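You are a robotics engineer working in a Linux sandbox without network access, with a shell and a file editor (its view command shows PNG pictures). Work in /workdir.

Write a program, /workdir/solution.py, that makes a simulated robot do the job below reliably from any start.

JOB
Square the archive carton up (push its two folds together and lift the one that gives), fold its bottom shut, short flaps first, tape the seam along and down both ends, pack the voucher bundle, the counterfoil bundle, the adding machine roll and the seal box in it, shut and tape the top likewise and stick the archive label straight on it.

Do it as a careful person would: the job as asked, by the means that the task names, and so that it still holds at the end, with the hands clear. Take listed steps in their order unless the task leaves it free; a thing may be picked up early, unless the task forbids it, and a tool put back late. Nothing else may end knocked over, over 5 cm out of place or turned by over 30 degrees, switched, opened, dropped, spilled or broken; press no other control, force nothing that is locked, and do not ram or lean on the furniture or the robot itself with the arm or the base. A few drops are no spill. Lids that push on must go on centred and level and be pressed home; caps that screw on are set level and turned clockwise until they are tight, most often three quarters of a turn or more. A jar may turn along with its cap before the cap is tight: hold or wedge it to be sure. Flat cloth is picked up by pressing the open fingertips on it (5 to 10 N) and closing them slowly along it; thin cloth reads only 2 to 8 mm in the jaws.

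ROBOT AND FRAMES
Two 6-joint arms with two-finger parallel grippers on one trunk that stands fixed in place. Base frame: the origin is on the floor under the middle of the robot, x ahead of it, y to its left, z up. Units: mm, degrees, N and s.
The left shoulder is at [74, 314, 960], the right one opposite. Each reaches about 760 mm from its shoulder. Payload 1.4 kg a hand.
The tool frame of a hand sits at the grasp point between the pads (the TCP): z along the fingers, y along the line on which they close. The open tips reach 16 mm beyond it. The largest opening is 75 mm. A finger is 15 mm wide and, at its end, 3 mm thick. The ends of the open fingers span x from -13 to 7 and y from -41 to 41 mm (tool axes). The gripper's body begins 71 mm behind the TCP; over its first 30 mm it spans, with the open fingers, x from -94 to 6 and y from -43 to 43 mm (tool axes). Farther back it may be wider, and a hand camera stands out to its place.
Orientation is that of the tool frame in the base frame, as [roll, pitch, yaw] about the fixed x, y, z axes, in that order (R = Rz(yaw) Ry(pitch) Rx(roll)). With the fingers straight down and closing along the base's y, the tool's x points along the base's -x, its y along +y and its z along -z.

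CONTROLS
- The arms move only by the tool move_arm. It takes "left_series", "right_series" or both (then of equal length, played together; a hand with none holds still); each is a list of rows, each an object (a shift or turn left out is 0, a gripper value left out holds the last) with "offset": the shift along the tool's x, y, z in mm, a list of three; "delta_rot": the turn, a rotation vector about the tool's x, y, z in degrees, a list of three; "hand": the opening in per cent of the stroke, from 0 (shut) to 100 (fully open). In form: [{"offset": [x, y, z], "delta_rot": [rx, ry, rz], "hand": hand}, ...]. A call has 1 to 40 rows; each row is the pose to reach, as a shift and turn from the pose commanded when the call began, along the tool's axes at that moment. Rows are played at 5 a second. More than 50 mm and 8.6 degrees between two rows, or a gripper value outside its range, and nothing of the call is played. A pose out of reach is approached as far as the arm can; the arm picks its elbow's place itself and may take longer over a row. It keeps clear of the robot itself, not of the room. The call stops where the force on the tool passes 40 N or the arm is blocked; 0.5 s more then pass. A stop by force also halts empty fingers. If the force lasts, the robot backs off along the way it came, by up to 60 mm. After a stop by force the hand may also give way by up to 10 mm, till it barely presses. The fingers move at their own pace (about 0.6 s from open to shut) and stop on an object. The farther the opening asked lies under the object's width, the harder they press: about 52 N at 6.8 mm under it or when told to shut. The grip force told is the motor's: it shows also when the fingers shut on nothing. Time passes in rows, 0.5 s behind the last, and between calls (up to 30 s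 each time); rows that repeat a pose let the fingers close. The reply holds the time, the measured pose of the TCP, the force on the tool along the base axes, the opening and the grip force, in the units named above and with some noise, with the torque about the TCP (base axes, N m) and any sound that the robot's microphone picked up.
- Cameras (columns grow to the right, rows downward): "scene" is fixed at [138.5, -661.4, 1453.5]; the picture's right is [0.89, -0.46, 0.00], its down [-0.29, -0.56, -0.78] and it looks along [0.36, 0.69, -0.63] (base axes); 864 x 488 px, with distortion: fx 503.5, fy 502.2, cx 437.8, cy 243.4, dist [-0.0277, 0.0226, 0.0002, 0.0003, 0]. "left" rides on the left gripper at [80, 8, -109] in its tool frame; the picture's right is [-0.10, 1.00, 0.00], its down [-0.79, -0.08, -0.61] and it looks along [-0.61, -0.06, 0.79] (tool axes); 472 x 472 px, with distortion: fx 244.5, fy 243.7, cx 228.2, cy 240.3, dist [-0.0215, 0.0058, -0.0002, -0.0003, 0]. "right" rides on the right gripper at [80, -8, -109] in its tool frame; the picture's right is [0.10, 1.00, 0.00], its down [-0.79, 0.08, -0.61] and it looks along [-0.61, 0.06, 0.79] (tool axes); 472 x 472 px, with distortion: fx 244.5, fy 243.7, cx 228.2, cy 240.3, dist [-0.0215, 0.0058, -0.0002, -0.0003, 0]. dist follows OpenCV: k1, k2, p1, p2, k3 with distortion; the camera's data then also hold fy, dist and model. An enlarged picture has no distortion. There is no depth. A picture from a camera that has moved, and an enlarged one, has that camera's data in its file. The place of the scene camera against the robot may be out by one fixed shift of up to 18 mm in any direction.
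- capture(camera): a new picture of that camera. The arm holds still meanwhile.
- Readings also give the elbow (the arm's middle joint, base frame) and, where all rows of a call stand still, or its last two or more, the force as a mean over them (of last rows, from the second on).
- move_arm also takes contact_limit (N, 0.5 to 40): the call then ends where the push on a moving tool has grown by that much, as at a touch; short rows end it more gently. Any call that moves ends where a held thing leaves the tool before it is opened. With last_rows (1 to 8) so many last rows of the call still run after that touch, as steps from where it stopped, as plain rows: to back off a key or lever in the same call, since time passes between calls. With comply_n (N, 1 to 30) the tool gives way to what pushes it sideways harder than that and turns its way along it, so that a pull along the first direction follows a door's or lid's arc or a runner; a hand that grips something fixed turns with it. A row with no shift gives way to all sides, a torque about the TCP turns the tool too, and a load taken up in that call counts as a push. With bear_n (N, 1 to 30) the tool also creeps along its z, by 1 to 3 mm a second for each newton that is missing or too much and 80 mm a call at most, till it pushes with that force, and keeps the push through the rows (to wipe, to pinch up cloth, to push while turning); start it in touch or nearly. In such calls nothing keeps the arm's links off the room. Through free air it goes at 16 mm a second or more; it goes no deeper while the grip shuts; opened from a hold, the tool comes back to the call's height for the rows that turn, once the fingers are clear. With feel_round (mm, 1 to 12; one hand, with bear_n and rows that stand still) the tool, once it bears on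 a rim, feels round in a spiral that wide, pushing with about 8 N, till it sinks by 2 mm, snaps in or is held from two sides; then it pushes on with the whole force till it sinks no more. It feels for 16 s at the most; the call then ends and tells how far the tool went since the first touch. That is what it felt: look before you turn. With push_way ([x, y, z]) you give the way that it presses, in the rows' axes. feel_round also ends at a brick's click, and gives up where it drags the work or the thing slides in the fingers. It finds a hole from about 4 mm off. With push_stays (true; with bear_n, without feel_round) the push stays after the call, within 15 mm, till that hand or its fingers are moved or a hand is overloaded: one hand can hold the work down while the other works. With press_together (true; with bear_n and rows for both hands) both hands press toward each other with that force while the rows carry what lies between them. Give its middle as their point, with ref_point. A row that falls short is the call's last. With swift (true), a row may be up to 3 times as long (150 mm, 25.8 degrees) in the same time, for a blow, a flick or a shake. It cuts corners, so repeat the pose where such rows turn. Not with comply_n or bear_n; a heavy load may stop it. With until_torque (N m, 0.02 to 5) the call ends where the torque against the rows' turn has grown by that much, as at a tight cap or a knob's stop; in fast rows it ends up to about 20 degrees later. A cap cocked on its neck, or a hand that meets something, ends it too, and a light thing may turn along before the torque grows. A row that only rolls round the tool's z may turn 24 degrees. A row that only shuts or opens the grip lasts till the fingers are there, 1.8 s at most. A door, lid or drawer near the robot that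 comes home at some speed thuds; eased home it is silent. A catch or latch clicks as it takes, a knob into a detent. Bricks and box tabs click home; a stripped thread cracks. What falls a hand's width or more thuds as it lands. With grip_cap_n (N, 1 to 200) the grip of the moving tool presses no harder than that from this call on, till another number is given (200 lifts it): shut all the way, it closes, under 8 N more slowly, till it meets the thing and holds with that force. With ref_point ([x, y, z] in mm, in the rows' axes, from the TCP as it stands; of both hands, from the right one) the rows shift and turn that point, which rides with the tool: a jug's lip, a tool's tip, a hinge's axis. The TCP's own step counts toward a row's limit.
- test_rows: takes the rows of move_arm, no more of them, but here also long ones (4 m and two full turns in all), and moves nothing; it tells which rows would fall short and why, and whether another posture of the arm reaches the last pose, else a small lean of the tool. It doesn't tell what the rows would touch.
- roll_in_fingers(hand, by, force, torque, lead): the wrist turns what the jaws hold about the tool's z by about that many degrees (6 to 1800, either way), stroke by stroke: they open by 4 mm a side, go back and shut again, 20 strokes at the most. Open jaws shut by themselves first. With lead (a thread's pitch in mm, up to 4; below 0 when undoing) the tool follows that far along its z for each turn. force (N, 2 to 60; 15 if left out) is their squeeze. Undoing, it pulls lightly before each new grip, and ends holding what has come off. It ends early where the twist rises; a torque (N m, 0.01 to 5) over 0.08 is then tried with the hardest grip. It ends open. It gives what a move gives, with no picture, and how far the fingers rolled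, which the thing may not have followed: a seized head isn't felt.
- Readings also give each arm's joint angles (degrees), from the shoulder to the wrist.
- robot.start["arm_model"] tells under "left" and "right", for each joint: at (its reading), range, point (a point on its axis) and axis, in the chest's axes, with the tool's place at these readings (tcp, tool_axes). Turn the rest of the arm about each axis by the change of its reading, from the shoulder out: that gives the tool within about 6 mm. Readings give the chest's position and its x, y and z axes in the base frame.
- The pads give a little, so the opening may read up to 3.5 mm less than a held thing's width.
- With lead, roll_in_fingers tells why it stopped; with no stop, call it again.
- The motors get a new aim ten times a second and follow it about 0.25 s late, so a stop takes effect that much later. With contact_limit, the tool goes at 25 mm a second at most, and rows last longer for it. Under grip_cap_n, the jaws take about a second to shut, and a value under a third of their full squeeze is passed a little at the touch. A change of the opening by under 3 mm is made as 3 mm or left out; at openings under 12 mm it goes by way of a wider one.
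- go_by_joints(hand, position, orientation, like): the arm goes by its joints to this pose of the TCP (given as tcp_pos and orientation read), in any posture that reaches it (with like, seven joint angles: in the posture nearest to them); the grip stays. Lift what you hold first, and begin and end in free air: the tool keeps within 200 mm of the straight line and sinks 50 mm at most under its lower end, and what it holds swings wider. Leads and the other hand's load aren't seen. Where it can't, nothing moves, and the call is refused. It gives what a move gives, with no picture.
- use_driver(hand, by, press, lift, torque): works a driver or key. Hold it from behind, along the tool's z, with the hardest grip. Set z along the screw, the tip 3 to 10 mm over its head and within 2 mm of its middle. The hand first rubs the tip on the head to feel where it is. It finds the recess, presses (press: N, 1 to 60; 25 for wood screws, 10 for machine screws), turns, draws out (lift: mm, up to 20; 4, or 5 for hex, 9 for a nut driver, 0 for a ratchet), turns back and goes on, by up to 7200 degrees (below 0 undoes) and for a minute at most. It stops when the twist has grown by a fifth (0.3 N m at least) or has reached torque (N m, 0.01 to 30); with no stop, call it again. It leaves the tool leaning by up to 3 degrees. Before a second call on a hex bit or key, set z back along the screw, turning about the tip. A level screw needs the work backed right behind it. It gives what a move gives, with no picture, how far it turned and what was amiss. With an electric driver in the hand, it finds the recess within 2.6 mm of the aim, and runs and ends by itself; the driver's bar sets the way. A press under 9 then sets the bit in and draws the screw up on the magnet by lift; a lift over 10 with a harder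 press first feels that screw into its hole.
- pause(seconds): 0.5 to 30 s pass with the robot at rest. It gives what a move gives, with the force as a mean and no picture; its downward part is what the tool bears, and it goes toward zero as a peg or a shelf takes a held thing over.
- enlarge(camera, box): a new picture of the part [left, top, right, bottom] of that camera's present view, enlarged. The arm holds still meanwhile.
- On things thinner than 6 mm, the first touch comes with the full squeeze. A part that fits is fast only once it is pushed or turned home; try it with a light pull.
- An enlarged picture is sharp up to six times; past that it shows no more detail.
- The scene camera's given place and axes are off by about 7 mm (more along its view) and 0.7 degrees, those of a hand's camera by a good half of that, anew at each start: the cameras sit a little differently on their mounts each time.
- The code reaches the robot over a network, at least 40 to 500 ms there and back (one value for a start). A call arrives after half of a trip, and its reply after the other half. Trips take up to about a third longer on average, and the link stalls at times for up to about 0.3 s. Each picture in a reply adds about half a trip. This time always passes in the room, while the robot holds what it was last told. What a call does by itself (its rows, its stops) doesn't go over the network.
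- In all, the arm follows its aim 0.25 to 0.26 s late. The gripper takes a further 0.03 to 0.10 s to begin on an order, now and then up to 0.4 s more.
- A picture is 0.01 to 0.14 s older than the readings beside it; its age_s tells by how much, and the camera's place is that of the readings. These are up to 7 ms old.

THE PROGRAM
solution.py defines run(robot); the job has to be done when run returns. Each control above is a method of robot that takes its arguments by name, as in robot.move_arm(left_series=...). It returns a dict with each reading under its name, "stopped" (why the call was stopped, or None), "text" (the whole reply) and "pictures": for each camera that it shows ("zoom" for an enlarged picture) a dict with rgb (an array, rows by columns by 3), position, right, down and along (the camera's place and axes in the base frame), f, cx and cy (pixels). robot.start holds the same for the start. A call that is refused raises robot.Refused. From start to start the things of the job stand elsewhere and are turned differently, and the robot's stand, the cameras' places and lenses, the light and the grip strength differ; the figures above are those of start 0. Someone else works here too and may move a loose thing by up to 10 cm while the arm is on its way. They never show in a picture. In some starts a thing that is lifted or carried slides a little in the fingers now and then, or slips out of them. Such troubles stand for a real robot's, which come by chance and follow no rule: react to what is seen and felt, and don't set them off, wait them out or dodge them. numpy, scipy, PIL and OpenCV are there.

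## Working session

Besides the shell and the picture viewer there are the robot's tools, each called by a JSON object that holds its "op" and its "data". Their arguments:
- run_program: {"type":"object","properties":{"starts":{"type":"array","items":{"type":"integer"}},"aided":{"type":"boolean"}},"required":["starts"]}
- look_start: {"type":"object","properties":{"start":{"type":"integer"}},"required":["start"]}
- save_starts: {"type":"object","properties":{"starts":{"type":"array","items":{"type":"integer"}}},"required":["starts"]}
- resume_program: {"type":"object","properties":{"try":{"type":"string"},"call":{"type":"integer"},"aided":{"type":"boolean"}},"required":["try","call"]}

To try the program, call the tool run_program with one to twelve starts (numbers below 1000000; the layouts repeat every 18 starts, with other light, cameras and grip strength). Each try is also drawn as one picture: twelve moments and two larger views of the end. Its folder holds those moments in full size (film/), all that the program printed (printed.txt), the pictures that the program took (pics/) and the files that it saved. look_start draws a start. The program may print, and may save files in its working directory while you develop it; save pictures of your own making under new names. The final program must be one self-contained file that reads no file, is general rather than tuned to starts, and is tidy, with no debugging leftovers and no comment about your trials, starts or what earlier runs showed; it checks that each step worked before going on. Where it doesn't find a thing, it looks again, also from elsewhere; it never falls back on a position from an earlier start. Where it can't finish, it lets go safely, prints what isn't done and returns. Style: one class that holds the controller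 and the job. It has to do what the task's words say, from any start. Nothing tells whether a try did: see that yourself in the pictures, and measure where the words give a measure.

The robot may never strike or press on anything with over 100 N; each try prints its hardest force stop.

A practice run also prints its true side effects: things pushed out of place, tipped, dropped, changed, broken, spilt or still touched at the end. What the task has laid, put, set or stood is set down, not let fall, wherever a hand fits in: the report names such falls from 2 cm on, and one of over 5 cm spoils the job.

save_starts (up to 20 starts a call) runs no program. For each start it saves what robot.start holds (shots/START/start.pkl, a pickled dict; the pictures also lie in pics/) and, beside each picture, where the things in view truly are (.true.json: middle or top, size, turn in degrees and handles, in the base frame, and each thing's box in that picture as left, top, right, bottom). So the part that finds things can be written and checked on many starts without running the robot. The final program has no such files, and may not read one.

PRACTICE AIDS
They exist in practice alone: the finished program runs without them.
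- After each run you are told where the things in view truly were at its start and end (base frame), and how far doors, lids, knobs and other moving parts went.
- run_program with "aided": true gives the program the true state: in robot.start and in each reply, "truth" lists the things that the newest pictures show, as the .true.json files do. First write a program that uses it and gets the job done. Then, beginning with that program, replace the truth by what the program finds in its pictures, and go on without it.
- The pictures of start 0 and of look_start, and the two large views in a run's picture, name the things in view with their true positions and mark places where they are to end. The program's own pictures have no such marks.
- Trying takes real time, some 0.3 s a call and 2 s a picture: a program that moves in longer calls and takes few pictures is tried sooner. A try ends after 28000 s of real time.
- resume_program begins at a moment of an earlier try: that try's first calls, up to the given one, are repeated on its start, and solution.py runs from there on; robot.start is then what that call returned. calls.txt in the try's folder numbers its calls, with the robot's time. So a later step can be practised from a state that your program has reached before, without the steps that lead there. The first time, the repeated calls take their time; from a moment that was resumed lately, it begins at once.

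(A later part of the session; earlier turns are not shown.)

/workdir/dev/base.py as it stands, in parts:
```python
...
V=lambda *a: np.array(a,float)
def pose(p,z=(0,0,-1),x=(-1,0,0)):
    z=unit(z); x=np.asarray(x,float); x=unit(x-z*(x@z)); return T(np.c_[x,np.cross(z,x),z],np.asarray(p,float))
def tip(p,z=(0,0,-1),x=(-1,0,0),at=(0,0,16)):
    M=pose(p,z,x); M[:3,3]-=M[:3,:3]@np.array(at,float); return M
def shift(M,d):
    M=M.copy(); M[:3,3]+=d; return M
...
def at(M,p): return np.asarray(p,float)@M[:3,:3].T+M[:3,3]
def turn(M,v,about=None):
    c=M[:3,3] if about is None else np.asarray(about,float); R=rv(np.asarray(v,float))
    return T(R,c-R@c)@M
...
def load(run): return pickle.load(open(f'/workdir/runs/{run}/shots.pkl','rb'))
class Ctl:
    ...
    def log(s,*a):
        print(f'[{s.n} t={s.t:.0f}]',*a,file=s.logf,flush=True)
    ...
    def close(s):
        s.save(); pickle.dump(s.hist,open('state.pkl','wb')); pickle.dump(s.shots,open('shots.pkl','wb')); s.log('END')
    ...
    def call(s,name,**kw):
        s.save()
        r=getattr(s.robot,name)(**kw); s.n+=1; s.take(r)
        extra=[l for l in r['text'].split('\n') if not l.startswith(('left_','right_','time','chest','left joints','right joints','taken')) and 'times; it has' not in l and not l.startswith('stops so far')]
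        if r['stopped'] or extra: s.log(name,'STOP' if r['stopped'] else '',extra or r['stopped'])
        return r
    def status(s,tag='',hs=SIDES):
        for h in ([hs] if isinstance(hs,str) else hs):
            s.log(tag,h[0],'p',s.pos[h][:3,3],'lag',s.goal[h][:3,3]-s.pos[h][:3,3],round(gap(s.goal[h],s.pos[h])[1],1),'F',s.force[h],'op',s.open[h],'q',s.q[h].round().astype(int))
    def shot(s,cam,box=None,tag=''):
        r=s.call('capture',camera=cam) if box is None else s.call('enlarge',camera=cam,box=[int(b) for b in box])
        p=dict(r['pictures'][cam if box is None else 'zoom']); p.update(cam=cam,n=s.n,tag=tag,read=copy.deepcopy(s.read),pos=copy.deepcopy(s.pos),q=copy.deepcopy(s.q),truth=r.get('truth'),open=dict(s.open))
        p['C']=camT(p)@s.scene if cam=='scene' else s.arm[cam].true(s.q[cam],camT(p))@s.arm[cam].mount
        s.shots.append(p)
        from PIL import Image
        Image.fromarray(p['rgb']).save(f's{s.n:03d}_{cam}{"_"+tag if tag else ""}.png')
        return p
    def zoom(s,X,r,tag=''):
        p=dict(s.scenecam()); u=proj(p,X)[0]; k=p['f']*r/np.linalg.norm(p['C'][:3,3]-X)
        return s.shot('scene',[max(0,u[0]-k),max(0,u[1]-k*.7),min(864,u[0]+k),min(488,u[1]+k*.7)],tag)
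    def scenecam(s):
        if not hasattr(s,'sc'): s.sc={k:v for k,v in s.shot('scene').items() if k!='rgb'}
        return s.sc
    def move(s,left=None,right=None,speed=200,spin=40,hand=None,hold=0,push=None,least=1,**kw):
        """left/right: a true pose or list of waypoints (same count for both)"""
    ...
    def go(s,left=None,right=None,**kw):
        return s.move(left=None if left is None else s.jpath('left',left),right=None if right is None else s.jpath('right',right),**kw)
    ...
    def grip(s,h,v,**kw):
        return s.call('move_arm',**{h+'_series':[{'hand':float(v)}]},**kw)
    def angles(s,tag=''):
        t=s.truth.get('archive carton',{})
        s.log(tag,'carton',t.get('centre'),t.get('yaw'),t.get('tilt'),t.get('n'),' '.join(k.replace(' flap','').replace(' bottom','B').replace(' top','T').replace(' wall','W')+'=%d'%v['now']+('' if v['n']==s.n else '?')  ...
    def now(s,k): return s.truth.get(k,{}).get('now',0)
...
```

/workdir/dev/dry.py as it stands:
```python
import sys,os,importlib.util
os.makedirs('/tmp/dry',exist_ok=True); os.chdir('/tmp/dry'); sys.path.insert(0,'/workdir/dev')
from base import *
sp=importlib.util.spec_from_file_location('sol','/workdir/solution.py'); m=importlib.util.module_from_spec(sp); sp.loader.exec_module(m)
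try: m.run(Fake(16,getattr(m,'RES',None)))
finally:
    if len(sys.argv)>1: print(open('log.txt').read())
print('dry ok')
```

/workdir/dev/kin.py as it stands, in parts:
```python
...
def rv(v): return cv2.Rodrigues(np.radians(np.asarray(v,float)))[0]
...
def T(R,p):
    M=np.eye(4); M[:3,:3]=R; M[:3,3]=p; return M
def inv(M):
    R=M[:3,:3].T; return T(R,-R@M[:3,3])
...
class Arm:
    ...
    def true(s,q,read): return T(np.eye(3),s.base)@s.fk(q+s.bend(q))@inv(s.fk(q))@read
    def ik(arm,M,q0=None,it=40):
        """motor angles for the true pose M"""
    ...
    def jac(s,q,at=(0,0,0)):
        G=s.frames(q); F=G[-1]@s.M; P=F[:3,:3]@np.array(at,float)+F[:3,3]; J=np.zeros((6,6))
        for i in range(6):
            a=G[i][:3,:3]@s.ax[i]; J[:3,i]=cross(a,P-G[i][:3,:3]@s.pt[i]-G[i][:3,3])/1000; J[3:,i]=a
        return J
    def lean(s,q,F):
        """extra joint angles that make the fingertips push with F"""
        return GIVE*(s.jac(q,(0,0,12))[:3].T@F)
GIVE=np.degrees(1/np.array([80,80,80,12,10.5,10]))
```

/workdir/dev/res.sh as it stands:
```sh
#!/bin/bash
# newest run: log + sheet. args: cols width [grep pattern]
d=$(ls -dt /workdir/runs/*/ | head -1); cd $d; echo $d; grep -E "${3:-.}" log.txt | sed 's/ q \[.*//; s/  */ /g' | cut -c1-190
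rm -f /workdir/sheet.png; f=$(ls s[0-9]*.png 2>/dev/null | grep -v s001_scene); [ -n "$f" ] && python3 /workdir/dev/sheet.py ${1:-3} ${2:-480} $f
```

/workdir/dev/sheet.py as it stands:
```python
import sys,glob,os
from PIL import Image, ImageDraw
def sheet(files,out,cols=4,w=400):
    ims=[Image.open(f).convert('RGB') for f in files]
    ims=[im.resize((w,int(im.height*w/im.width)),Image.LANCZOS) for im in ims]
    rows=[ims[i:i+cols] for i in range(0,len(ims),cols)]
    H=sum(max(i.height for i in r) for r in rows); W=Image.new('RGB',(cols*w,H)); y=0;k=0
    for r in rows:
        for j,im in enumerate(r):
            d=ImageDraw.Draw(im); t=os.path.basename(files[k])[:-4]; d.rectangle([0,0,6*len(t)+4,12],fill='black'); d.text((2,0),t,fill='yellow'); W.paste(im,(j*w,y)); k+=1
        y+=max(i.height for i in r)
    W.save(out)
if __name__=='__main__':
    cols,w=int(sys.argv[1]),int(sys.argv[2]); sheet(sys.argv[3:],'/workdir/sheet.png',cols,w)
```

```bash
cd /workdir; dev/res.sh 2 600 | sed 's/backB.*leftW/leftW/'
```

```text
/workdir/runs/014_start16/
[5 t=9] l p [480.9 109.2 766.4] lag [ 0.6 2.8 -1.7] 1.4 F [-0.7 4.5 0.9] op 0.0
[5 t=9] r p [ 480.9 -268.2 768.9] lag [-0.4 -6.4 -2.5] 2.1 F [-1.3 -4.4 1.7] op 0.0
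[5 t=9] carton [480.0, -5.0, 752.0] -90.0 0 5 leftW=2 rightB=0
[7 t=13] 12 l p [481.3 107.2 766.2] lag [ 0.2 4.8 -1.5] 1.0 F [-0.9 11.1 -0.3] op 0.0
[7 t=13] 12 r p [ 478.9 -262.5 798.9] lag [ 1.5 -9.6 1.6] 2.1 F [ 1.9 -10.6 0.7] op 0.0
[7 t=13] carton [479.0, -4.0, 760.0] -90.0 4 7 leftW=2 rightB=0
[8 t=15] 16 l p [481.2 105.7 766.6] lag [ 0.2 6.3 -1.9] 1.4 F [ 1.7 14.4 0.5] op 0.0
[8 t=15] 16 r p [ 478.4 -261.4 799.6] lag [ 2.1 -10.7 0.9] 2.5 F [ -0.1 -13.7 1.1] op 0.0
[8 t=15] carton [479.0, -4.0, 761.0] -90.0 5 8 leftW=2 rightB=0
[9 t=16] 20 l p [480.7 104.2 766.8] lag [ 0.8 7.9 -2.1] 1.6 F [-0.3 18. -0.4] op 0.0
[9 t=16] 20 r p [ 478.9 -258.3 800.4] lag [ 1.6 -13.8 0.1] 2.8 F [ -0.6 -17.5 2.3] op 0.0
[9 t=16] carton [479.0, -5.0, 752.0] -90.0 0 9 leftW=13 rightB=0
[10 t=18] 25 l p [480.7 106.4 766.4] lag [ 0.7 5.6 -1.8] 1.3 F [ 0.3 12. -0.1] op 0.0
[10 t=18] 25 r p [ 477.5 -254.6 818.8] lag [ 2.3 -4.1 6.7] 1.0 F [ -0.8 -11.1 2.4] op 0.0
[10 t=18] carton [478.0, -5.0, 752.0] -90.0 0 10 leftW=21 rightB=0
[11 t=20] 40 l p [480.4 108. 765.7] lag [ 1. 4. -1.1] 0.8 F [-0.8 7.8 1.5] op 0.0
[11 t=20] 40 r p [ 477.7 -239.6 850.8] lag [1.6 0.8 5. ] 1.0 F [ 1.4 -7.7 2.3] op 0.0
[11 t=20] carton [478.0, -5.0, 752.0] -90.0 0 11 leftW=35 rightB=0
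[12 t=22] 60 l p [480.4 110.1 765.3] lag [ 1.1 1.9 -0.6] 0.5 F [-1.3 3.9 0.8] op 0.0
[12 t=22] 60 r p [ 478.6 -208.1 885.6] lag [0.2 8.6 0.3] 2.0 F [ 2.7 -4.7 3.1] op 0.0
[12 t=22] carton [479.0, -6.0, 752.0] -90.0 0 12 leftW=53 rightB=0
[13 t=25] 90 l p [480.4 110.9 765.1] lag [ 1.1 1.1 -0.4] 0.3 F [0.4 1.4 1.9] op 0.0
[13 t=25] 90 r p [ 481.9 -119.5 916.2] lag [ -3.9 -4.8 -15.6] 2.4 F [-1.3 -1. 3.2] op 0.0
[13 t=25] carton [480.0, -6.0, 753.0] -89.0 1 13 leftW=91 rightB=0
[15 t=27] 80 r p [ 482.4 -154.4 912.4] lag [ -4.2 3.9 -12.2] 1.8 F [ 1.7 -0.6 5.4] op 0.0
[15 t=27] back carton [480.0, -6.0, 752.0] -89.0 0 15 leftW=77 rightB=0 rightT=0 rightW=77
[16 t=28] 70 r p [ 483. -180.6 903.4] lag [-4.5 4.8 -8.1] 1.8 F [-2.2 -1.3 2.5] op 0.0
[16 t=28] back carton [480.0, -6.0, 752.0] -89.0 0 16 leftW=66 rightB=0 rightT=0 rightW=66
[17 t=30] 60 r p [ 481.5 -203.8 890.4] lag [-2.7 4.3 -4.5] 1.7 F [-2.6 -3. 0.7] op 0.0
[17 t=30] back carton [480.0, -6.0, 752.0] -90.0 0 17 leftW=56 rightB=0 rightT=0 rightW=56
[18 t=31] 50 r p [ 481.4 -223.2 876.1] lag [-2.3 2.4 -3.5] 1.1 F [-0.9 0.5 0.6] op 0.0
[18 t=31] back carton [480.0, -5.0, 752.0] -90.0 0 18 leftW=47 rightB=0 rightT=0 rightW=47
[19 t=37] carton [480.0, -5.0, 752.0] -90.0 0 19 leftW=46 rightB=0 rightT=0 rightW=46
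[20 t=37] END
```

View /workdir/sheet.png

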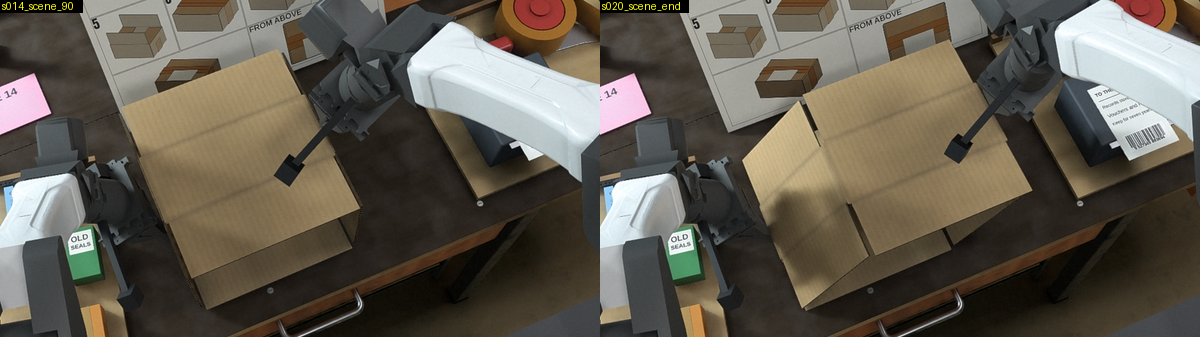

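```bash
cd /workdir
cat > solution.py <<'E'
import sys
sys.path.insert(0,'/workdir/dev')
from base import *
RES=('014_start16',20)
def run(robot):
    c=Ctl(robot,RES)
    try:
        def R(p,t=15,o=.15): return turn(tip(p,(o,0,-1),(-.4,1,0),(7,0,14)),(-t,0,0),p)
        def L(p,t=30,w=3): return turn(tip(p,(0.1,0,-1),(-1,0,0),(3,w,15)),(-t,0,0),p)
        def arc(a,yb=-116,r0=153,d=30):
            t=np.interp(a,[14,45,90,130],[17,10,5,5]); r=np.radians(a)
            return R((480,yb-r0*np.cos(r)-3*np.sin(r),752+r0*np.sin(r)-np.interp(a,[14,45,90],[4,10,d])),t,.15+a/500)
        for a in (40,30,20):
            c.move(right=arc(a),speed=60); c.status(a,'right'); c.angles('back')
            if c.now('left wall')>a+3: break
        c.move(left=c.goal['left'],right=arc(c.now('left wall')),push={'left':(0,-5,-1),'right':(0,6,-2)},least=4)
        c.move(left=c.goal['left'],right=[arc(x) for x in (50,60,70,80,88)],push={'left':(0,-1,-1),'right':(0,0,0)},speed=60); c.status(); c.angles()
        # shove it to the right with the left hand, then take that hand away
        c.move(left=shift(c.goal['left'],(0,-100,0)),right=arc(88,-216),speed=60); c.status(); c.angles()
        c.move(left=L((480,45,752),55),right=c.goal['right']);
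        c.move(left=L((480,14,752),60),right=c.goal['right']); c.status(); c.angles()
        def arc2(a): 
            r=np.radians(a); return R((480,-216-135*np.cos(r)-3*np.sin(r),752+135*np.sin(r)),5,.3)
        last=88
        for a in (110,125):
            c.move(right=[arc2(x) for x in np.linspace(last,a,4)[1:]],speed=60,hold=3); c.status(a); c.angles()
            if a==125: c.zoom(V(480,-90,790),330,'over')
            c.move(right=[arc2(x) for x in np.linspace(a,55,5)[1:]],speed=80); c.status(a,'right'); c.angles('back'); last=55
        c.call('pause',seconds=10); c.angles()
        c.zoom(V(480,-90,790),330,'end')
    finally: c.close()
E
python3 dev/dry.py
```

```text
dry ok
```

{"op": "resume_program", "data": {"try": "014_start16", "call": 20, "aided": true}}

```text
start 16: the program ran to its end; ended at 79 s after 15 calls; force stops 0; side effects: archive carton is still touched; picture: runs/015_start16/film.png
truly, at the start (base frame, mm): archive carton middle [480.0, -10.0, 752.0], turned -90.0 degrees; voucher bundle middle [394.0, 282.0, 776.0], turned -99.0 degrees; archive carton inside top [440.0, -10.0, 828.0], turned -90.0 degrees; counterfoil bundle middle [590.0, 251.0, 774.0], turned -99.0 degrees; adding machine roll middle [499.0, 310.0, 781.0], turned -99.0 degrees; seal box middle [485.0, 223.0, 777.0], turned -99.0 degrees; archive label middle [413.0, -400.0, 837.0], turned -90.0 degrees; label feeder middle [439.0, -400.0, 799.0], turned -90.0 degrees; tape board middle [495.0, -470.0, 764.0], turned -90.0 degrees; red tape gun middle [559.0, -472.0, 791.0], turned -90.0 degrees; archive carton right bottom flap middle [400.0, -195.0, 754.0], turned to -0.0 degrees (shut 90.0, open 0.0); archive carton back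 bottom flap middle [396.0, -160.0, 761.0], turned to 0.0 degrees (shut 90.0, open 0.0); goods board middle [495.0, 266.0, 764.0], turned -99.0 degrees; archive carton back wall middle [480.0, -160.0, 761.0], turned to 178.0 degrees (shut 90.0, open 0.0)
truly, at the end (base frame, mm): archive carton middle [483.0, -93.0, 752.0], turned -93.0 degrees; voucher bundle middle [394.0, 282.0, 776.0], turned -99.0 degrees; counterfoil bundle middle [590.0, 251.0, 774.0], turned -99.0 degrees; seal box middle [485.0, 223.0, 777.0], turned -99.0 degrees; archive label middle [413.0, -400.0, 837.0], turned -90.0 degrees; archive carton left wall middle [487.0, -20.0, 819.0], turned to 59.7 degrees (shut 90.0, open 0.0); archive carton right wall middle [476.0, -243.0, 818.0], turned to 59.7 degrees (shut 90.0, open 0.0); archive carton left bottom flap middle [407.0, -16.0, 819.0], turned to -0.0 degrees (shut 90.0, open 0.0); archive carton right top flap middle [556.0, -246.0, 817.0], turned to -0.0 degrees (shut 90.0, open 0.0); archive carton left top flap middle [566.0, -23.0, 819.0], turned to -0.0 degrees (shut 90.0, open 0.0); archive carton right bottom flap middle [396.0, -239.0, 817.0], turned to -0.0 degrees (shut 90.0, open 0.0); archive carton back wall middle [480.0, -169.0, 885.0], turned to 120.3 degrees (shut 90.0, open 0.0); label feeder middle [439.0, -400.0, 799.0], turned -90.0 degrees; archive carton front bottom flap middle [399.0, -89.0, 752.0], turned to 0.1 degrees (shut 90.0, open 0.0); stationery drawer middle [464.0, -50.0, 637.0], slid to 0.0 (shut 0.0, open 270.0); archive carton front top flap middle [567.0, -97.0, 752.0], turned to 0.3 degrees (shut 90.0, open 0.0)
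truly, parts that move: archive carton right bottom flap turns from 90 (shut) to 0 (open) degrees: -0 at the start, -0 to -0 on the way, -0 at the end; archive carton back bottom flap turns from 90 (shut) to 0 (open) degrees: 0 at the start, 0 to 0 on the way, 0 at the end; archive carton back wall turns from 90 (shut) to 0 (open) degrees: 178 at the start, 62 to 178 on the way, 120.3 at the end; archive carton left wall turns from 90 (shut) to 0 (open) degrees: 2 at the start, 2 to 118 on the way, 59.7 at the end; archive carton left bottom flap turns from 90 (shut) to 0 (open) degrees: 0 at the start, 0 to 0 on the way, -0 at the end; archive carton left top flap turns from 90 (shut) to 0 (open) degrees: 0 at the start, 0 to 0 on the way, -0 at the end; archive carton back top flap turns from 90 (shut) to 0 (open) degrees: 0 at the start, 0 to 0 on the way, 0 at the end; archive carton front top flap turns from 90 (shut) to 0 (open) degrees: 0 at the start, 0 to 0.3 on the way, 0.3 at the end
```

```bash
cd /workdir; dev/res.sh 2 600 | sed 's/backB.*leftW/leftW/'
```

```text
/workdir/runs/015_start16/
[21 t=39] 40 r p [ 480.4 -239.5 859.6] lag [-1. 0.7 -3.1] 0.5 F [0.4 0.8 1. ] op 0.0
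[21 t=39] back carton [480.0, -5.0, 752.0] -90.0 0 21 leftW=38 rightB=0 rightT=0 rightW=46?
[22 t=40] 30 r p [ 480. -251.5 838.6] lag [-0.4 -1.5 -1.9] 0.3 F [ 1.8 -0.2 0.6] op 0.0
[22 t=40] back carton [480.0, -5.0, 752.0] -90.0 0 22 leftW=31 rightB=0 rightT=0 rightW=46?
[23 t=42] 20 r p [ 480.4 -262.9 817. ] lag [-0.5 -0.3 -2.4] 0.6 F [-0.8 0.7 -0.1] op 0.0
[23 t=42] back carton [479.0, -6.0, 752.0] -90.0 0 23 leftW=31 rightB=0 rightT=0 rightW=46?
[25 t=47] l p [480.2 109.3 765. ] lag [ 1.3 2.7 -0.3] 0.5 F [0.6 0.3 1.1] op 0.0
[25 t=47] r p [ 476.1 -136.2 891.5] lag [ 1.9 6.7 -1.1] 1.4 F [-2. -2.9 0.2] op 0.0
[25 t=47] carton [478.0, -9.0, 754.0] -90.0 1 25 leftW=88 rightB=0 rightT=0 rightW=46?
[26 t=50] l p [484.2 25. 765. ] lag [ -2.7 -13. -0.4] 2.2 F [-2.9 5.5 5.1] op 0.0
[26 t=50] r p [ 477.8 -234.4 889.2] lag [0.3 4.8 1.3] 1.4 F [1. 0.2 0. ] op 0.0
[26 t=50] carton [481.0, -91.0, 752.0] -92.0 0 26 leftW=82 rightB=0 rightT=0 rightW=46?
[28 t=53] l p [487.5 35.9 759.3] lag [ -6. -10.2 2.9] 1.8 F [-0.7 2.9 0. ] op 0.0
[28 t=53] r p [ 477.8 -234.3 889.1] lag [0.3 4.7 1.4] 1.4 F [ 0.5 -0.9 -1. ] op 0.0
[28 t=53] carton [482.0, -85.0, 753.0] -92.0 0 28 leftW=79 rightB=0 rightT=0 rightW=46?
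[29 t=55] 110 l p [483.4 29.4 759.3] lag [-1.9 -3.7 2.9] 1.3 F [-0.4 1.9 1.3] op 0.0
[29 t=55] 110 r p [ 479.1 -186.1 895.4] lag [-0.8 8.2 -1.9] 1.5 F [-1.2 -2. 0.3] op 0.0
[29 t=55] carton [480.0, -92.0, 756.0] -91.0 2 29 leftW=99 rightB=0 rightT=0 rightW=46?
[30 t=59] 110 r p [ 477.4 -301.8 880.1] lag [ 0.9 0.6 -2.8] 0.7 F [-0.8 -0.1 -0.2] op 0.0
[30 t=59] back carton [480.0, -92.0, 752.0] -91.0 0 30 leftW=53 rightB=0 rightT=0 rightW=46?
[31 t=63] 125 l p [482.7 28.6 759.5] lag [-1.2 -2.9 2.7] 1.1 F [-0.5 1.4 1.2] op 0.0
[31 t=63] 125 r p [ 478.9 -153.4 878.4] lag [-0.6 7.1 -1.2] 1.2 F [-1.8 -1.8 0.3] op 0.0
[31 t=63] carton [483.0, -93.0, 753.0] -93.0 1 31 leftW=118 rightB=0 rightT=0 rightW=46?
[33 t=67] 125 r p [ 479.3 -302.2 879.1] lag [-0.9 1. -1.9] 0.3 F [ 1.2 0.6 -0.4] op 0.0
[33 t=67] back carton [483.0, -93.0, 752.0] -93.0 0 33 leftW=59 rightB=0 rightT=0 rightW=59
[34 t=78] carton [483.0, -93.0, 752.0] -93.0 0 34 leftW=59 rightB=0 rightT=0 rightW=59
[35 t=78] END
```

View /workdir/sheet.png

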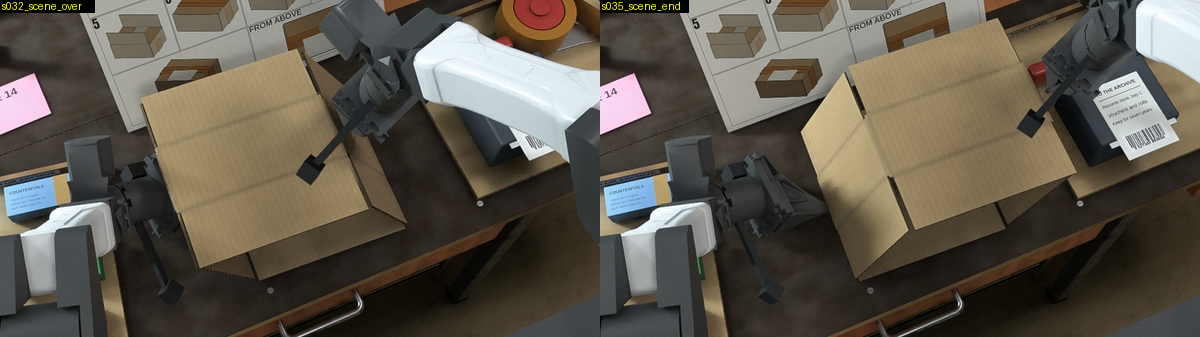

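```bash
cd /workdir
ls runs; for r in runs/00[3-8]*; do echo $r $(ls $r | grep -c png); done; ls runs/007*/ runs/008*/ | head -60
```

```text
002_start0
003_start16
004_start16
004_start3
005_start16
006_start16
007_start16
008_start16
009_start16
010_start16
011_start16
012_start16
013_start16
014_start16
015_start16
runs/003_start16 0
runs/004_start16 1
runs/004_start3 1
runs/005_start16 1
runs/006_start16 38
runs/007_start16 12
runs/008_start16 13
runs/007_start16/:
calls.txt
film
film.png
log.txt
pics
printed.txt
s001_scene.png
s003_scene_open0.png
s005_scene_shut.png
s008_scene_open1.png
s010_scene_open2.png
s013_right.png
s014_right.png
s016_right.png
s017_right.png
s019_right.png
s020_right.png
shots.pkl
solution.py
state.pkl

runs/008_start16/:
calls.txt
film
film.png
log.txt
pics
printed.txt
s001_scene.png
s004_scene_open0.png
s006_scene_shut.png
s009_scene_open1.png
s011_scene_open2.png
s013_scene_gun.png
s015_right.png
s016_right.png
s018_right.png
s019_right.png
s021_right.png
s022_right.png
shots.pkl
solution.py
state.pkl
```

```bash
cd /workdir/runs/008_start16; python3 /workdir/dev/sheet.py 3 600 s013_scene_gun.png s015_right.png s016_right.png s018_right.png s019_right.png s021_right.png
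```

```text
(no output)
```

View /workdir/sheet.png

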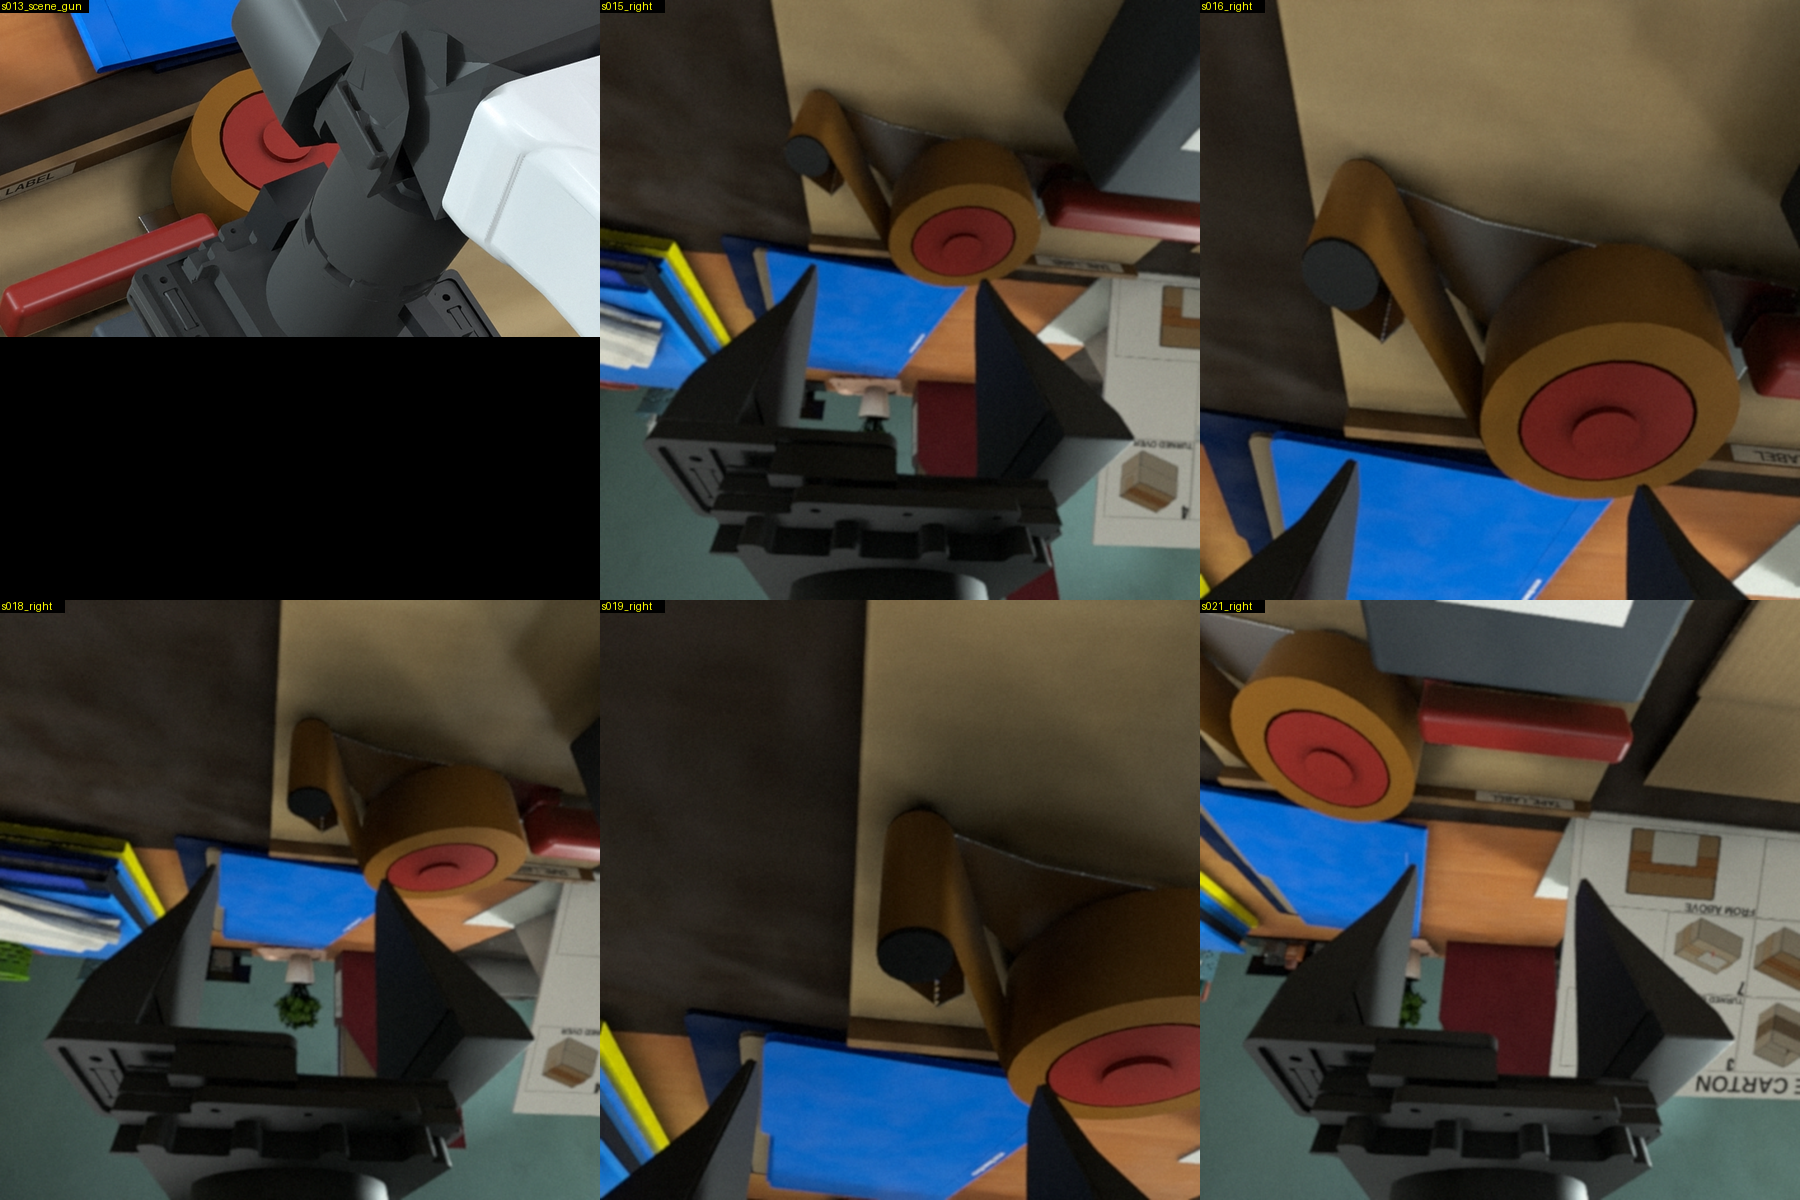

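```bash
cd /workdir; cat > /tmp/r.py <<'E'
import sys,json,glob; sys.path.insert(0,'/workdir/dev')
from base import *
for k in range(18):
    st=pickle.load(open(f'shots/{k}/start.pkl','rb')); tr={}
    for f in glob.glob(f'shots/{k}/pics/*.true.json'):
        d=json.load(open(f))
        for t in (d if isinstance(d,list) else d['things']): tr[t['name']]=t
    g=tr.get('red tape gun'); ca=tr.get('archive carton'); gb=tr.get('goods board'); lf=tr.get('label feeder'); tb=tr.get('tape board')
    f=lambda t: '-' if t is None else f"{int(t['centre'][0])},{int(t['centre'][1])},{int(t['yaw'])}"
    out=''
    if g:
        a=Arm(st,'right'); R=rv([0,0,g['yaw']]); u=R[:,0]; v=R[:,1]; P=np.array(g['centre'])+R@V(-50,-17,-10)
        for beta in (0,20):
          for roll in range(0,40,3):
            M=pose(P,(0,0,-1),u); M=turn(M,-v*beta); M=turn(M,u*roll)
            q,e=a.ik(M,[0,60,90,60,90,90.])
            if e<1: out+=f' b{beta}:roll{roll} z{M[:3,2].round(1)}'; break
    print(k,'gun',f(g),'feeder',f(lf),'tb',f(tb),'carton',f(ca),'goods',f(gb),out)
print(g)
E
python3 /tmp/r.py
```

```text
0 gun - feeder - tb - carton 497,48,-114 goods - 
1 gun - feeder - tb - carton 472,-55,-85 goods - 
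2 gun - feeder - tb - carton 495,0,-84 goods - 
3 gun 504,-388,-90 feeder 384,-317,-90 tb 440,-387,-90 carton 383,58,-88 goods 445,335,-94  b20:roll0 z[ 0.  -0.3 -0.9]
4 gun - feeder 489,-250,-90 tb - carton - goods - 
5 gun - feeder - tb - carton 445,-49,-86 goods - 
6 gun - feeder 439,-300,-90 tb - carton 480,90,-90 goods 495,320,-90 
7 gun - feeder 431,-363,-88 tb - carton 431,0,-85 goods - 
8 gun - feeder - tb - carton 485,-51,-92 goods - 
9 gun - feeder - tb - carton 482,27,-82 goods - 
10 gun 541,-471,-90 feeder 420,-400,-90 tb 477,-470,-90 carton 453,31,-98 goods 484,306,-89  b0:roll0 z[ 0.  0. -1.] b20:roll0 z[ 0.  -0.3 -0.9]
11 gun - feeder - tb - carton 474,48,-84 goods 513,277,-82 
12 gun - feeder - tb - carton 480,-10,-90 goods - 
13 gun - feeder - tb - carton 393,-46,-77 goods - 
14 gun - feeder - tb - carton 392,-55,-88 goods - 
15 gun - feeder 469,-292,-91 tb - carton 500,95,-71 goods - 
16 gun 559,-472,-90 feeder 439,-400,-90 tb 495,-470,-90 carton 480,-10,-90 goods 495,266,-99  b0:roll0 z[ 0.  0. -1.] b20:roll0 z[ 0.  -0.3 -0.9]
17 gun - feeder 428,-286,-89 tb - carton 447,141,-70 goods - 
None
```

```bash
cd /workdir; python3 - <<'E'
s=open('dev/kin.py').read()
a=s.index("    def lean(s,q,F):"); b=s.index("GIVE=np")
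s=s[:a]+'''    point=(0,0,12); weight=0; com=(0,0,0)
    def lean(s,q,F):
        """extra joint angles that carry the load and push with F"""
        t=s.jac(q,s.point)[:3].T@F
        if s.weight: t=t+s.jac(q,s.com)[2]*s.weight
        return GIVE*t
'''+s[b:]
open('dev/kin.py','w').write(s)
E
cat > solution.py <<'E'
import sys
sys.path.insert(0,'/workdir/dev')
from base import *
def run(robot):
    c=Ctl(robot)
    try:
        c.scenecam()
        b=np.radians(20); GT=pose((-195,32,-6),(np.sin(b),0,-np.cos(b)),(1,0,0))
        G0=T(rv([0,0,-90]),(510,-613,791)); M=G0@GT
        c.go(right=shift(M,(0,0,120)),left=tip((480,60,860),(.3,-.3,-1)),hand={'right':55,'left':0})
        c.move(right=shift(M,(0,0,55))); c.status('over','right'); c.shot('right')
        c.move(right=M,speed=80); c.status('at','right')
        c.grip('right',0); c.status('grip','right'); c.shot('right')
        c.move(right=shift(M,(0,0,30)),speed=40,hold=4); c.status('lift','right'); c.log(c.torque['right']*100,c.truth.get('red tape gun'))
        c.move(right=shift(M,(0,0,130)),speed=80,hold=4); c.status('lift','right'); c.log(c.torque['right']*100,c.truth.get('red tape gun'))
        c.shot('right'); c.zoom(V(520,-450,850),250); c.log(c.truth.get('red tape gun'))
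        def G(p,lam): return T(rv([-lam,0,0])@np.array([[0,0,-1],[0,-1,0],[-1,0,0.]]),p)@GT
        c.go(right=G((480,-230,860),15),speed=150,hold=4); c.status('up','right'); c.log(c.torque['right']*100)
        c.shot('right'); c.zoom(V(480,-230,900),300); c.shot('left'); c.log(c.truth.get('red tape gun'))
        c.move(right=G((480,-230,775),15),speed=50) if isinstance(robot,Fake) else 0
    finally: c.close()
E
python3 dev/dry.py v | grep 'r p'
```

```text
[3 t=5] over r p [ 542.1 -418.   840.1] lag [-0.1  0.  -0.1] 0.0 F [0 0 0] op 41.25 q [ -2  54  62  63 112 -89]
[5 t=7] at r p [ 542.1 -418.   785.1] lag [-0.1  0.  -0.1] 0.0 F [0 0 0] op 41.25 q [ -2  59  66  54 112 -89]
[6 t=8] grip r p [ 542.1 -418.   785.1] lag [-0.1  0.  -0.1] 0.0 F [0 0 0] op 0.0 q [ -2  59  66  54 112 -89]
[8 t=10] lift r p [ 542.1 -418.   815.1] lag [-0.1  0.  -0.1] 0.0 F [0 0 0] op 0.0 q [ -2  56  64  59 112 -89]
[9 t=13] lift r p [ 542.1 -418.   915.1] lag [-0.1 -0.  -0.1] 0.0 F [0 0 0] op 0.0 q [ -2  52  50  78 112 -89]
[12 t=18] up r p [ 486.2 -210.4 1056.7] lag [-0.2 -0.1 -0.1] 0.0 F [0 0 0] op 0.0 q [ 23  -7 121  -2 117  -2]
```

{"op": "run_program", "data": {"starts": [16], "aided": true}}

```text
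start 16: the program ran to its end; ended at 24 s after 15 calls; force stops 0; side effects: tape gun is still touched; picture: runs/016_start16/film.png
truly, at the start (base frame, mm): archive carton middle [480.0, -10.0, 752.0], turned -90.0 degrees; voucher bundle middle [394.0, 282.0, 776.0], turned -99.0 degrees; archive carton inside top [440.0, -10.0, 828.0], turned -90.0 degrees; counterfoil bundle middle [590.0, 251.0, 774.0], turned -99.0 degrees; adding machine roll middle [499.0, 310.0, 781.0], turned -99.0 degrees; seal box middle [485.0, 223.0, 777.0], turned -99.0 degrees; archive label middle [413.0, -400.0, 837.0], turned -90.0 degrees; label feeder middle [439.0, -400.0, 799.0], turned -90.0 degrees; tape board middle [495.0, -470.0, 764.0], turned -90.0 degrees; red tape gun middle [559.0, -472.0, 791.0], turned -90.0 degrees; archive carton right bottom flap middle [400.0, -195.0, 754.0], turned to -0.0 degrees (shut 90.0, open 0.0); archive carton back bottom flap middle [396.0, -160.0, 761.0], turned to 0.0 degrees (shut 90.0, open 0.0); goods board middle [495.0, 266.0, 764.0], turned -99.0 degrees; archive carton back wall middle [480.0, -160.0, 761.0], turned to 178.0 degrees (shut 90.0, open 0.0)
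truly, at the end (base frame, mm): archive carton middle [480.0, -10.0, 752.0], turned -90.0 degrees; voucher bundle middle [394.0, 282.0, 776.0], turned -99.0 degrees; archive carton inside top [440.0, -10.0, 828.0], turned -90.0 degrees; counterfoil bundle middle [590.0, 251.0, 774.0], turned -99.0 degrees; adding machine roll middle [499.0, 310.0, 781.0], turned -99.0 degrees; seal box middle [485.0, 223.0, 777.0], turned -99.0 degrees; archive label middle [413.0, -400.0, 837.0], turned -90.0 degrees; red tape gun middle [487.0, -240.0, 976.0], turned -105.0 degrees; archive carton left wall middle [480.0, 25.0, 758.0], turned to 2.0 degrees (shut 90.0, open 0.0); archive carton left bottom flap middle [400.0, 25.0, 758.0], turned to 0.0 degrees (shut 90.0, open 0.0); archive carton left top flap middle [560.0, 25.0, 758.0], turned to 0.0 degrees (shut 90.0, open 0.0); archive carton front bottom flap middle [396.0, -10.0, 752.0], turned to 0.0 degrees (shut 90.0, open 0.0); archive carton front top flap middle [564.0, -10.0, 752.0], turned to 0.0 degrees (shut 90.0, open 0.0); goods board middle [495.0, 266.0, 764.0], turned -99.0 degrees; archive carton back wall middle [480.0, -160.0, 761.0], turned to 178.0 degrees (shut 90.0, open 0.0); stationery drawer middle [464.0, -50.0, 637.0], slid to 0.0 (shut 0.0, open 270.0)
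truly, parts that move: archive carton right bottom flap turns from 90 (shut) to 0 (open) degrees: -0 at the start, -0 to -0 on the way, -0 at the end; archive carton back bottom flap turns from 90 (shut) to 0 (open) degrees: 0 at the start, 0 to 0 on the way, 0 at the end; archive carton back wall turns from 90 (shut) to 0 (open) degrees: 178 at the start, 178 to 178 on the way, 178 at the end; archive carton left wall turns from 90 (shut) to 0 (open) degrees: 2 at the start, 2 to 2 on the way, 2 at the end; archive carton left bottom flap turns from 90 (shut) to 0 (open) degrees: 0 at the start, 0 to 0 on the way, 0 at the end; archive carton left top flap turns from 90 (shut) to 0 (open) degrees: 0 at the start, 0 to 0 on the way, 0 at the end; archive carton front bottom flap turns from 90 (shut) to 0 (open) degrees: 0 at the start, 0 to 0 on the way, 0 at the end; archive carton front top flap turns from 90 (shut) to 0 (open) degrees: 0 at the start, 0 to 0 on the way, 0 at the end
```

```bash
cd /workdir; dev/res.sh 3 520
```

```text
/workdir/runs/016_start16/
[3 t=6] over r p [ 543.1 -417.2 841.4] lag [-1.1 -0.8 -1.4] 0.4 F [0.5 0.7 1.3] op 41.1
[5 t=8] at r p [ 543.4 -418.4 814.6] lag [ -1.4 0.4 -29.6] 0.5 F [-1. 0.5 10. ] op 41.1
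[6 t=9] grip r p [ 544.1 -420.1 806.8] lag [ -2.1 2.1 -21.8] 1.5 F [0.6 0.9 7.8] op 21.8
[8 t=13] lift r p [ 542.7 -419.2 809.1] lag [-0.7 1.2 5.9] 0.7 F [ 0.4 -0.4 -1.9] op 21.8
[8 t=13] [-14. 1. 10.] {'name': 'red tape gun', 'centre': [558.0, -472.0, 791.0], 'size': [307.0, 125.0, 58.0], 'yaw': -89.0, 'tilt': 0, 'foot_top_z': [761.0, 821.0], 'handles': [[540.0, -37
[9 t=16] lift r p [ 535.5 -409.5 891.2] lag [ 6.5 -8.5 23.8] 4.5 F [-1.3 -0.1 -4.6] op 21.8
[9 t=16] [28. 8. -4.] {'name': 'red tape gun', 'centre': [547.0, -460.0, 868.0], 'size': [307.0, 125.0, 58.0], 'yaw': -90.0, 'tilt': 6, 'foot_top_z': [824.0, 912.0], 'handles': [[529.0, -367
[11 t=16] {'name': 'red tape gun', 'centre': [547.0, -460.0, 868.0], 'size': [307.0, 125.0, 58.0], 'yaw': -90.0, 'tilt': 6, 'foot_top_z': [824.0, 912.0], 'handles': [[530.0, -367.0, 876.0]],
[12 t=22] up r p [ 475.5 -210.4 1023.3] lag [10.5 0. 33.3] 6.7 F [ 0.8 0.3 -3.6] op 21.8
[12 t=22] [19. 7. -2.]
[15 t=22] {'name': 'red tape gun', 'centre': [487.0, -240.0, 976.0], 'size': [307.0, 125.0, 58.0], 'yaw': -105.0, 'tilt': 84, 'foot_top_z': [809.0, 1143.0], 'handles': [[493.0, -197.0, 1060.
[15 t=22] END
```

View /workdir/sheet.png

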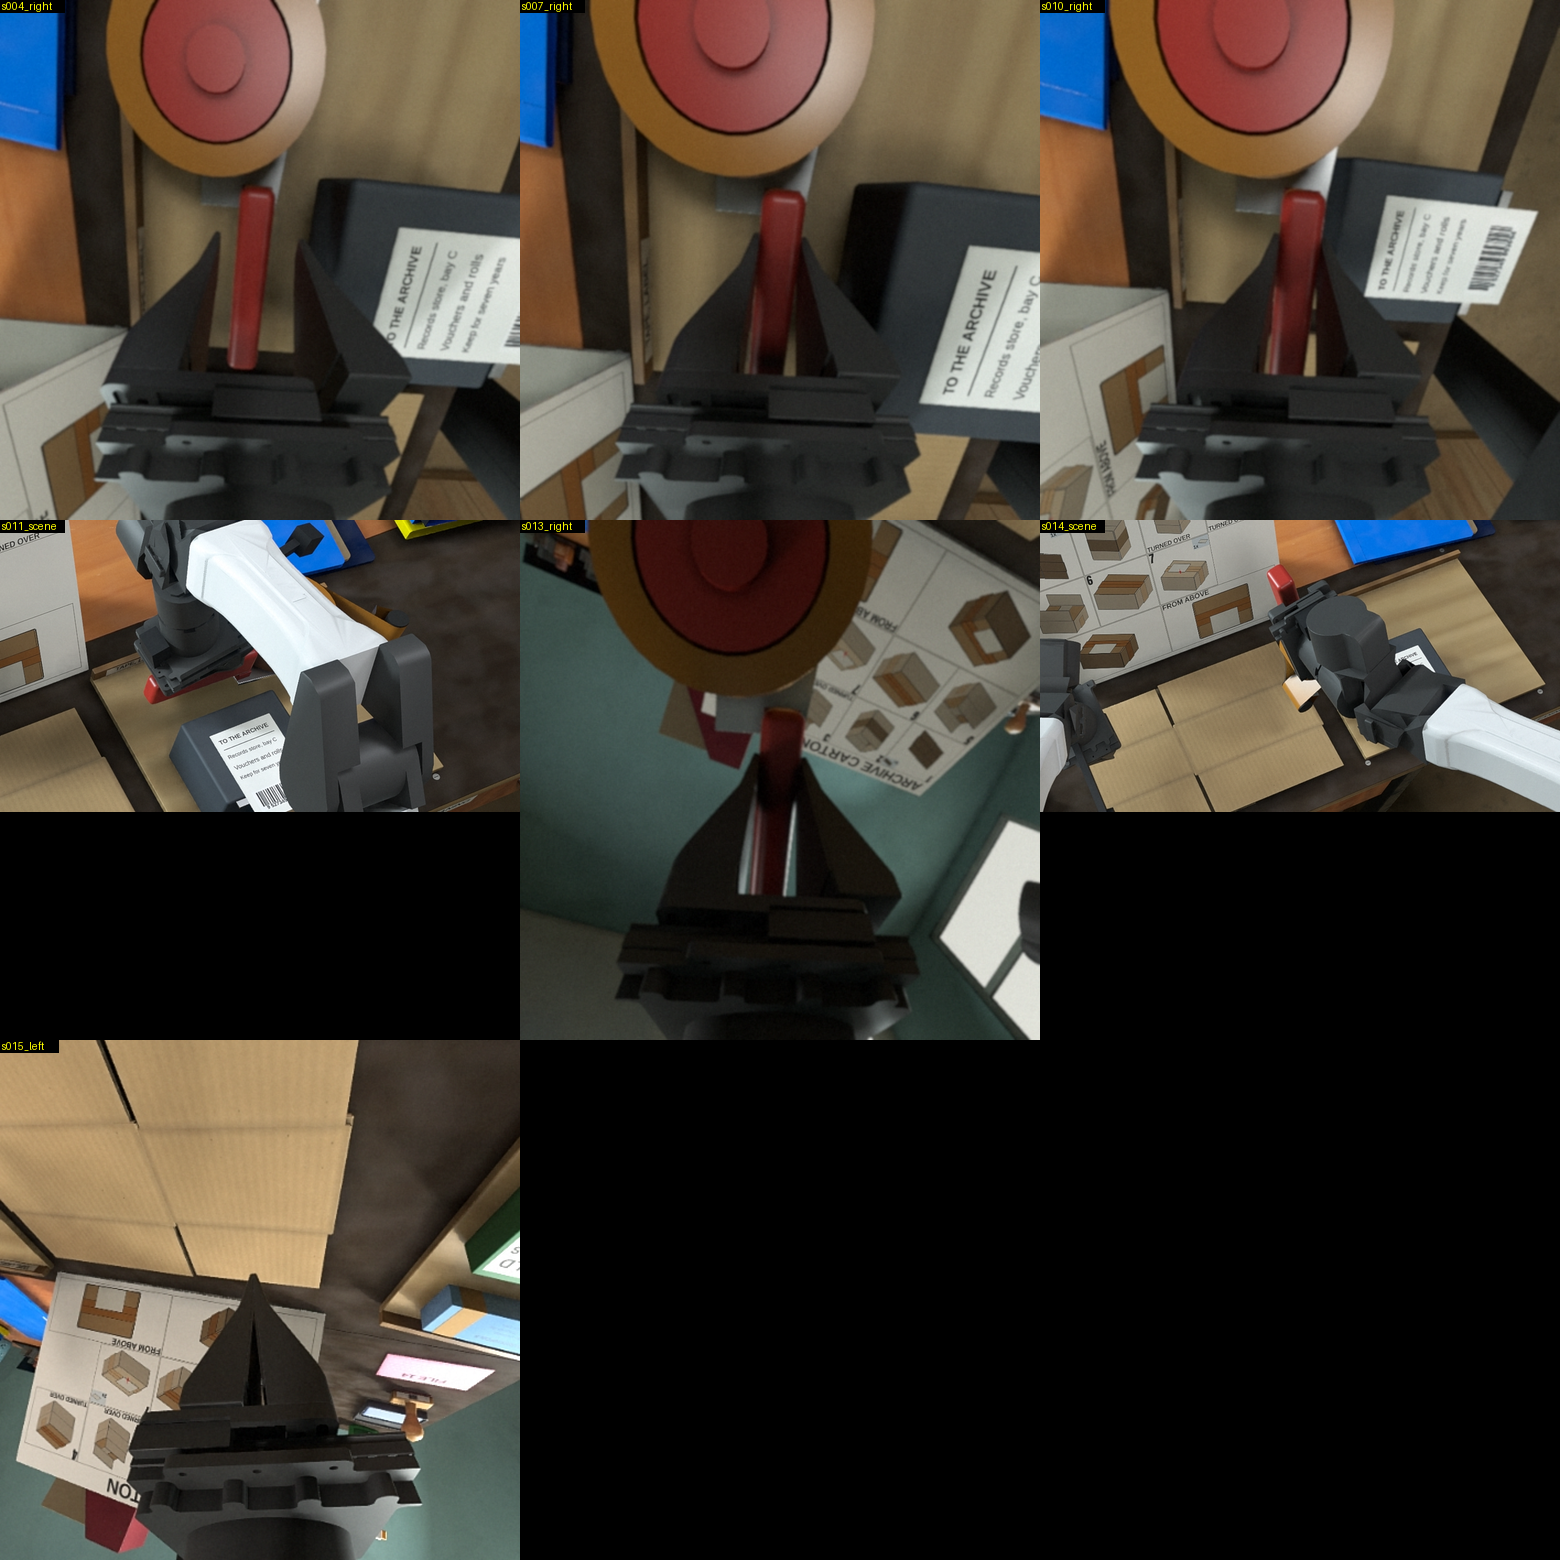

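```bash
cd /workdir
cat > solution.py <<'E'
import sys
sys.path.insert(0,'/workdir/dev')
from base import *
RES=('016_start16',15)
def run(robot):
    c=Ctl(robot,RES)
    try:
        b=np.radians(20); GT=pose((-193,33,16),(np.sin(b),0,-np.cos(b)),(1,0,0)); a=c.arm['right']
        a.weight=3.9; a.com=at(inv(GT),(-125,45,0)); a.point=at(inv(GT),(0,0,0))
        def G(p,lam): return T(rv([-lam,0,0])@np.array([[0,0,-1],[0,-1,0],[-1,0,0.]]),p)@GT
        def st(t):
            M=c.pos['right']@inv(GT); c.log(t,'roller',M[:3,3],'u',M[:3,0]*57.3,'w',M[:3,2]*57.3,'F',c.force['right'],'T',c.torque['right']*100); c.angles()
        c.move(right=G((480,-245,860),15),left=tip((480,80,800),(.2,-.6,-1)),least=4); st('up')
        c.move(right=G((480,-245,790),15),left=tip((480,80,757),(.2,-.6,-1)),speed=80,push={'left':(0,0,-10)}); st('near')
        c.move(right=G((480,-245,775),15),speed=30,push={'right':(0,0,-6)},least=5,hold=3); st('press')
        for y in (-225,-195,-155,-115):
            c.move(right=G((480,y,775),15),speed=40); st(y)
        c.zoom(V(480,-180,780),160,'laid')
        c.move(right=G((480,-105,790),15),speed=40,push=False); st('lift')
        c.zoom(V(480,-180,780),160,'lift'); c.shot('scene')
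    finally: c.close()
E
python3 dev/dry.py
```

```text
dry ok
```

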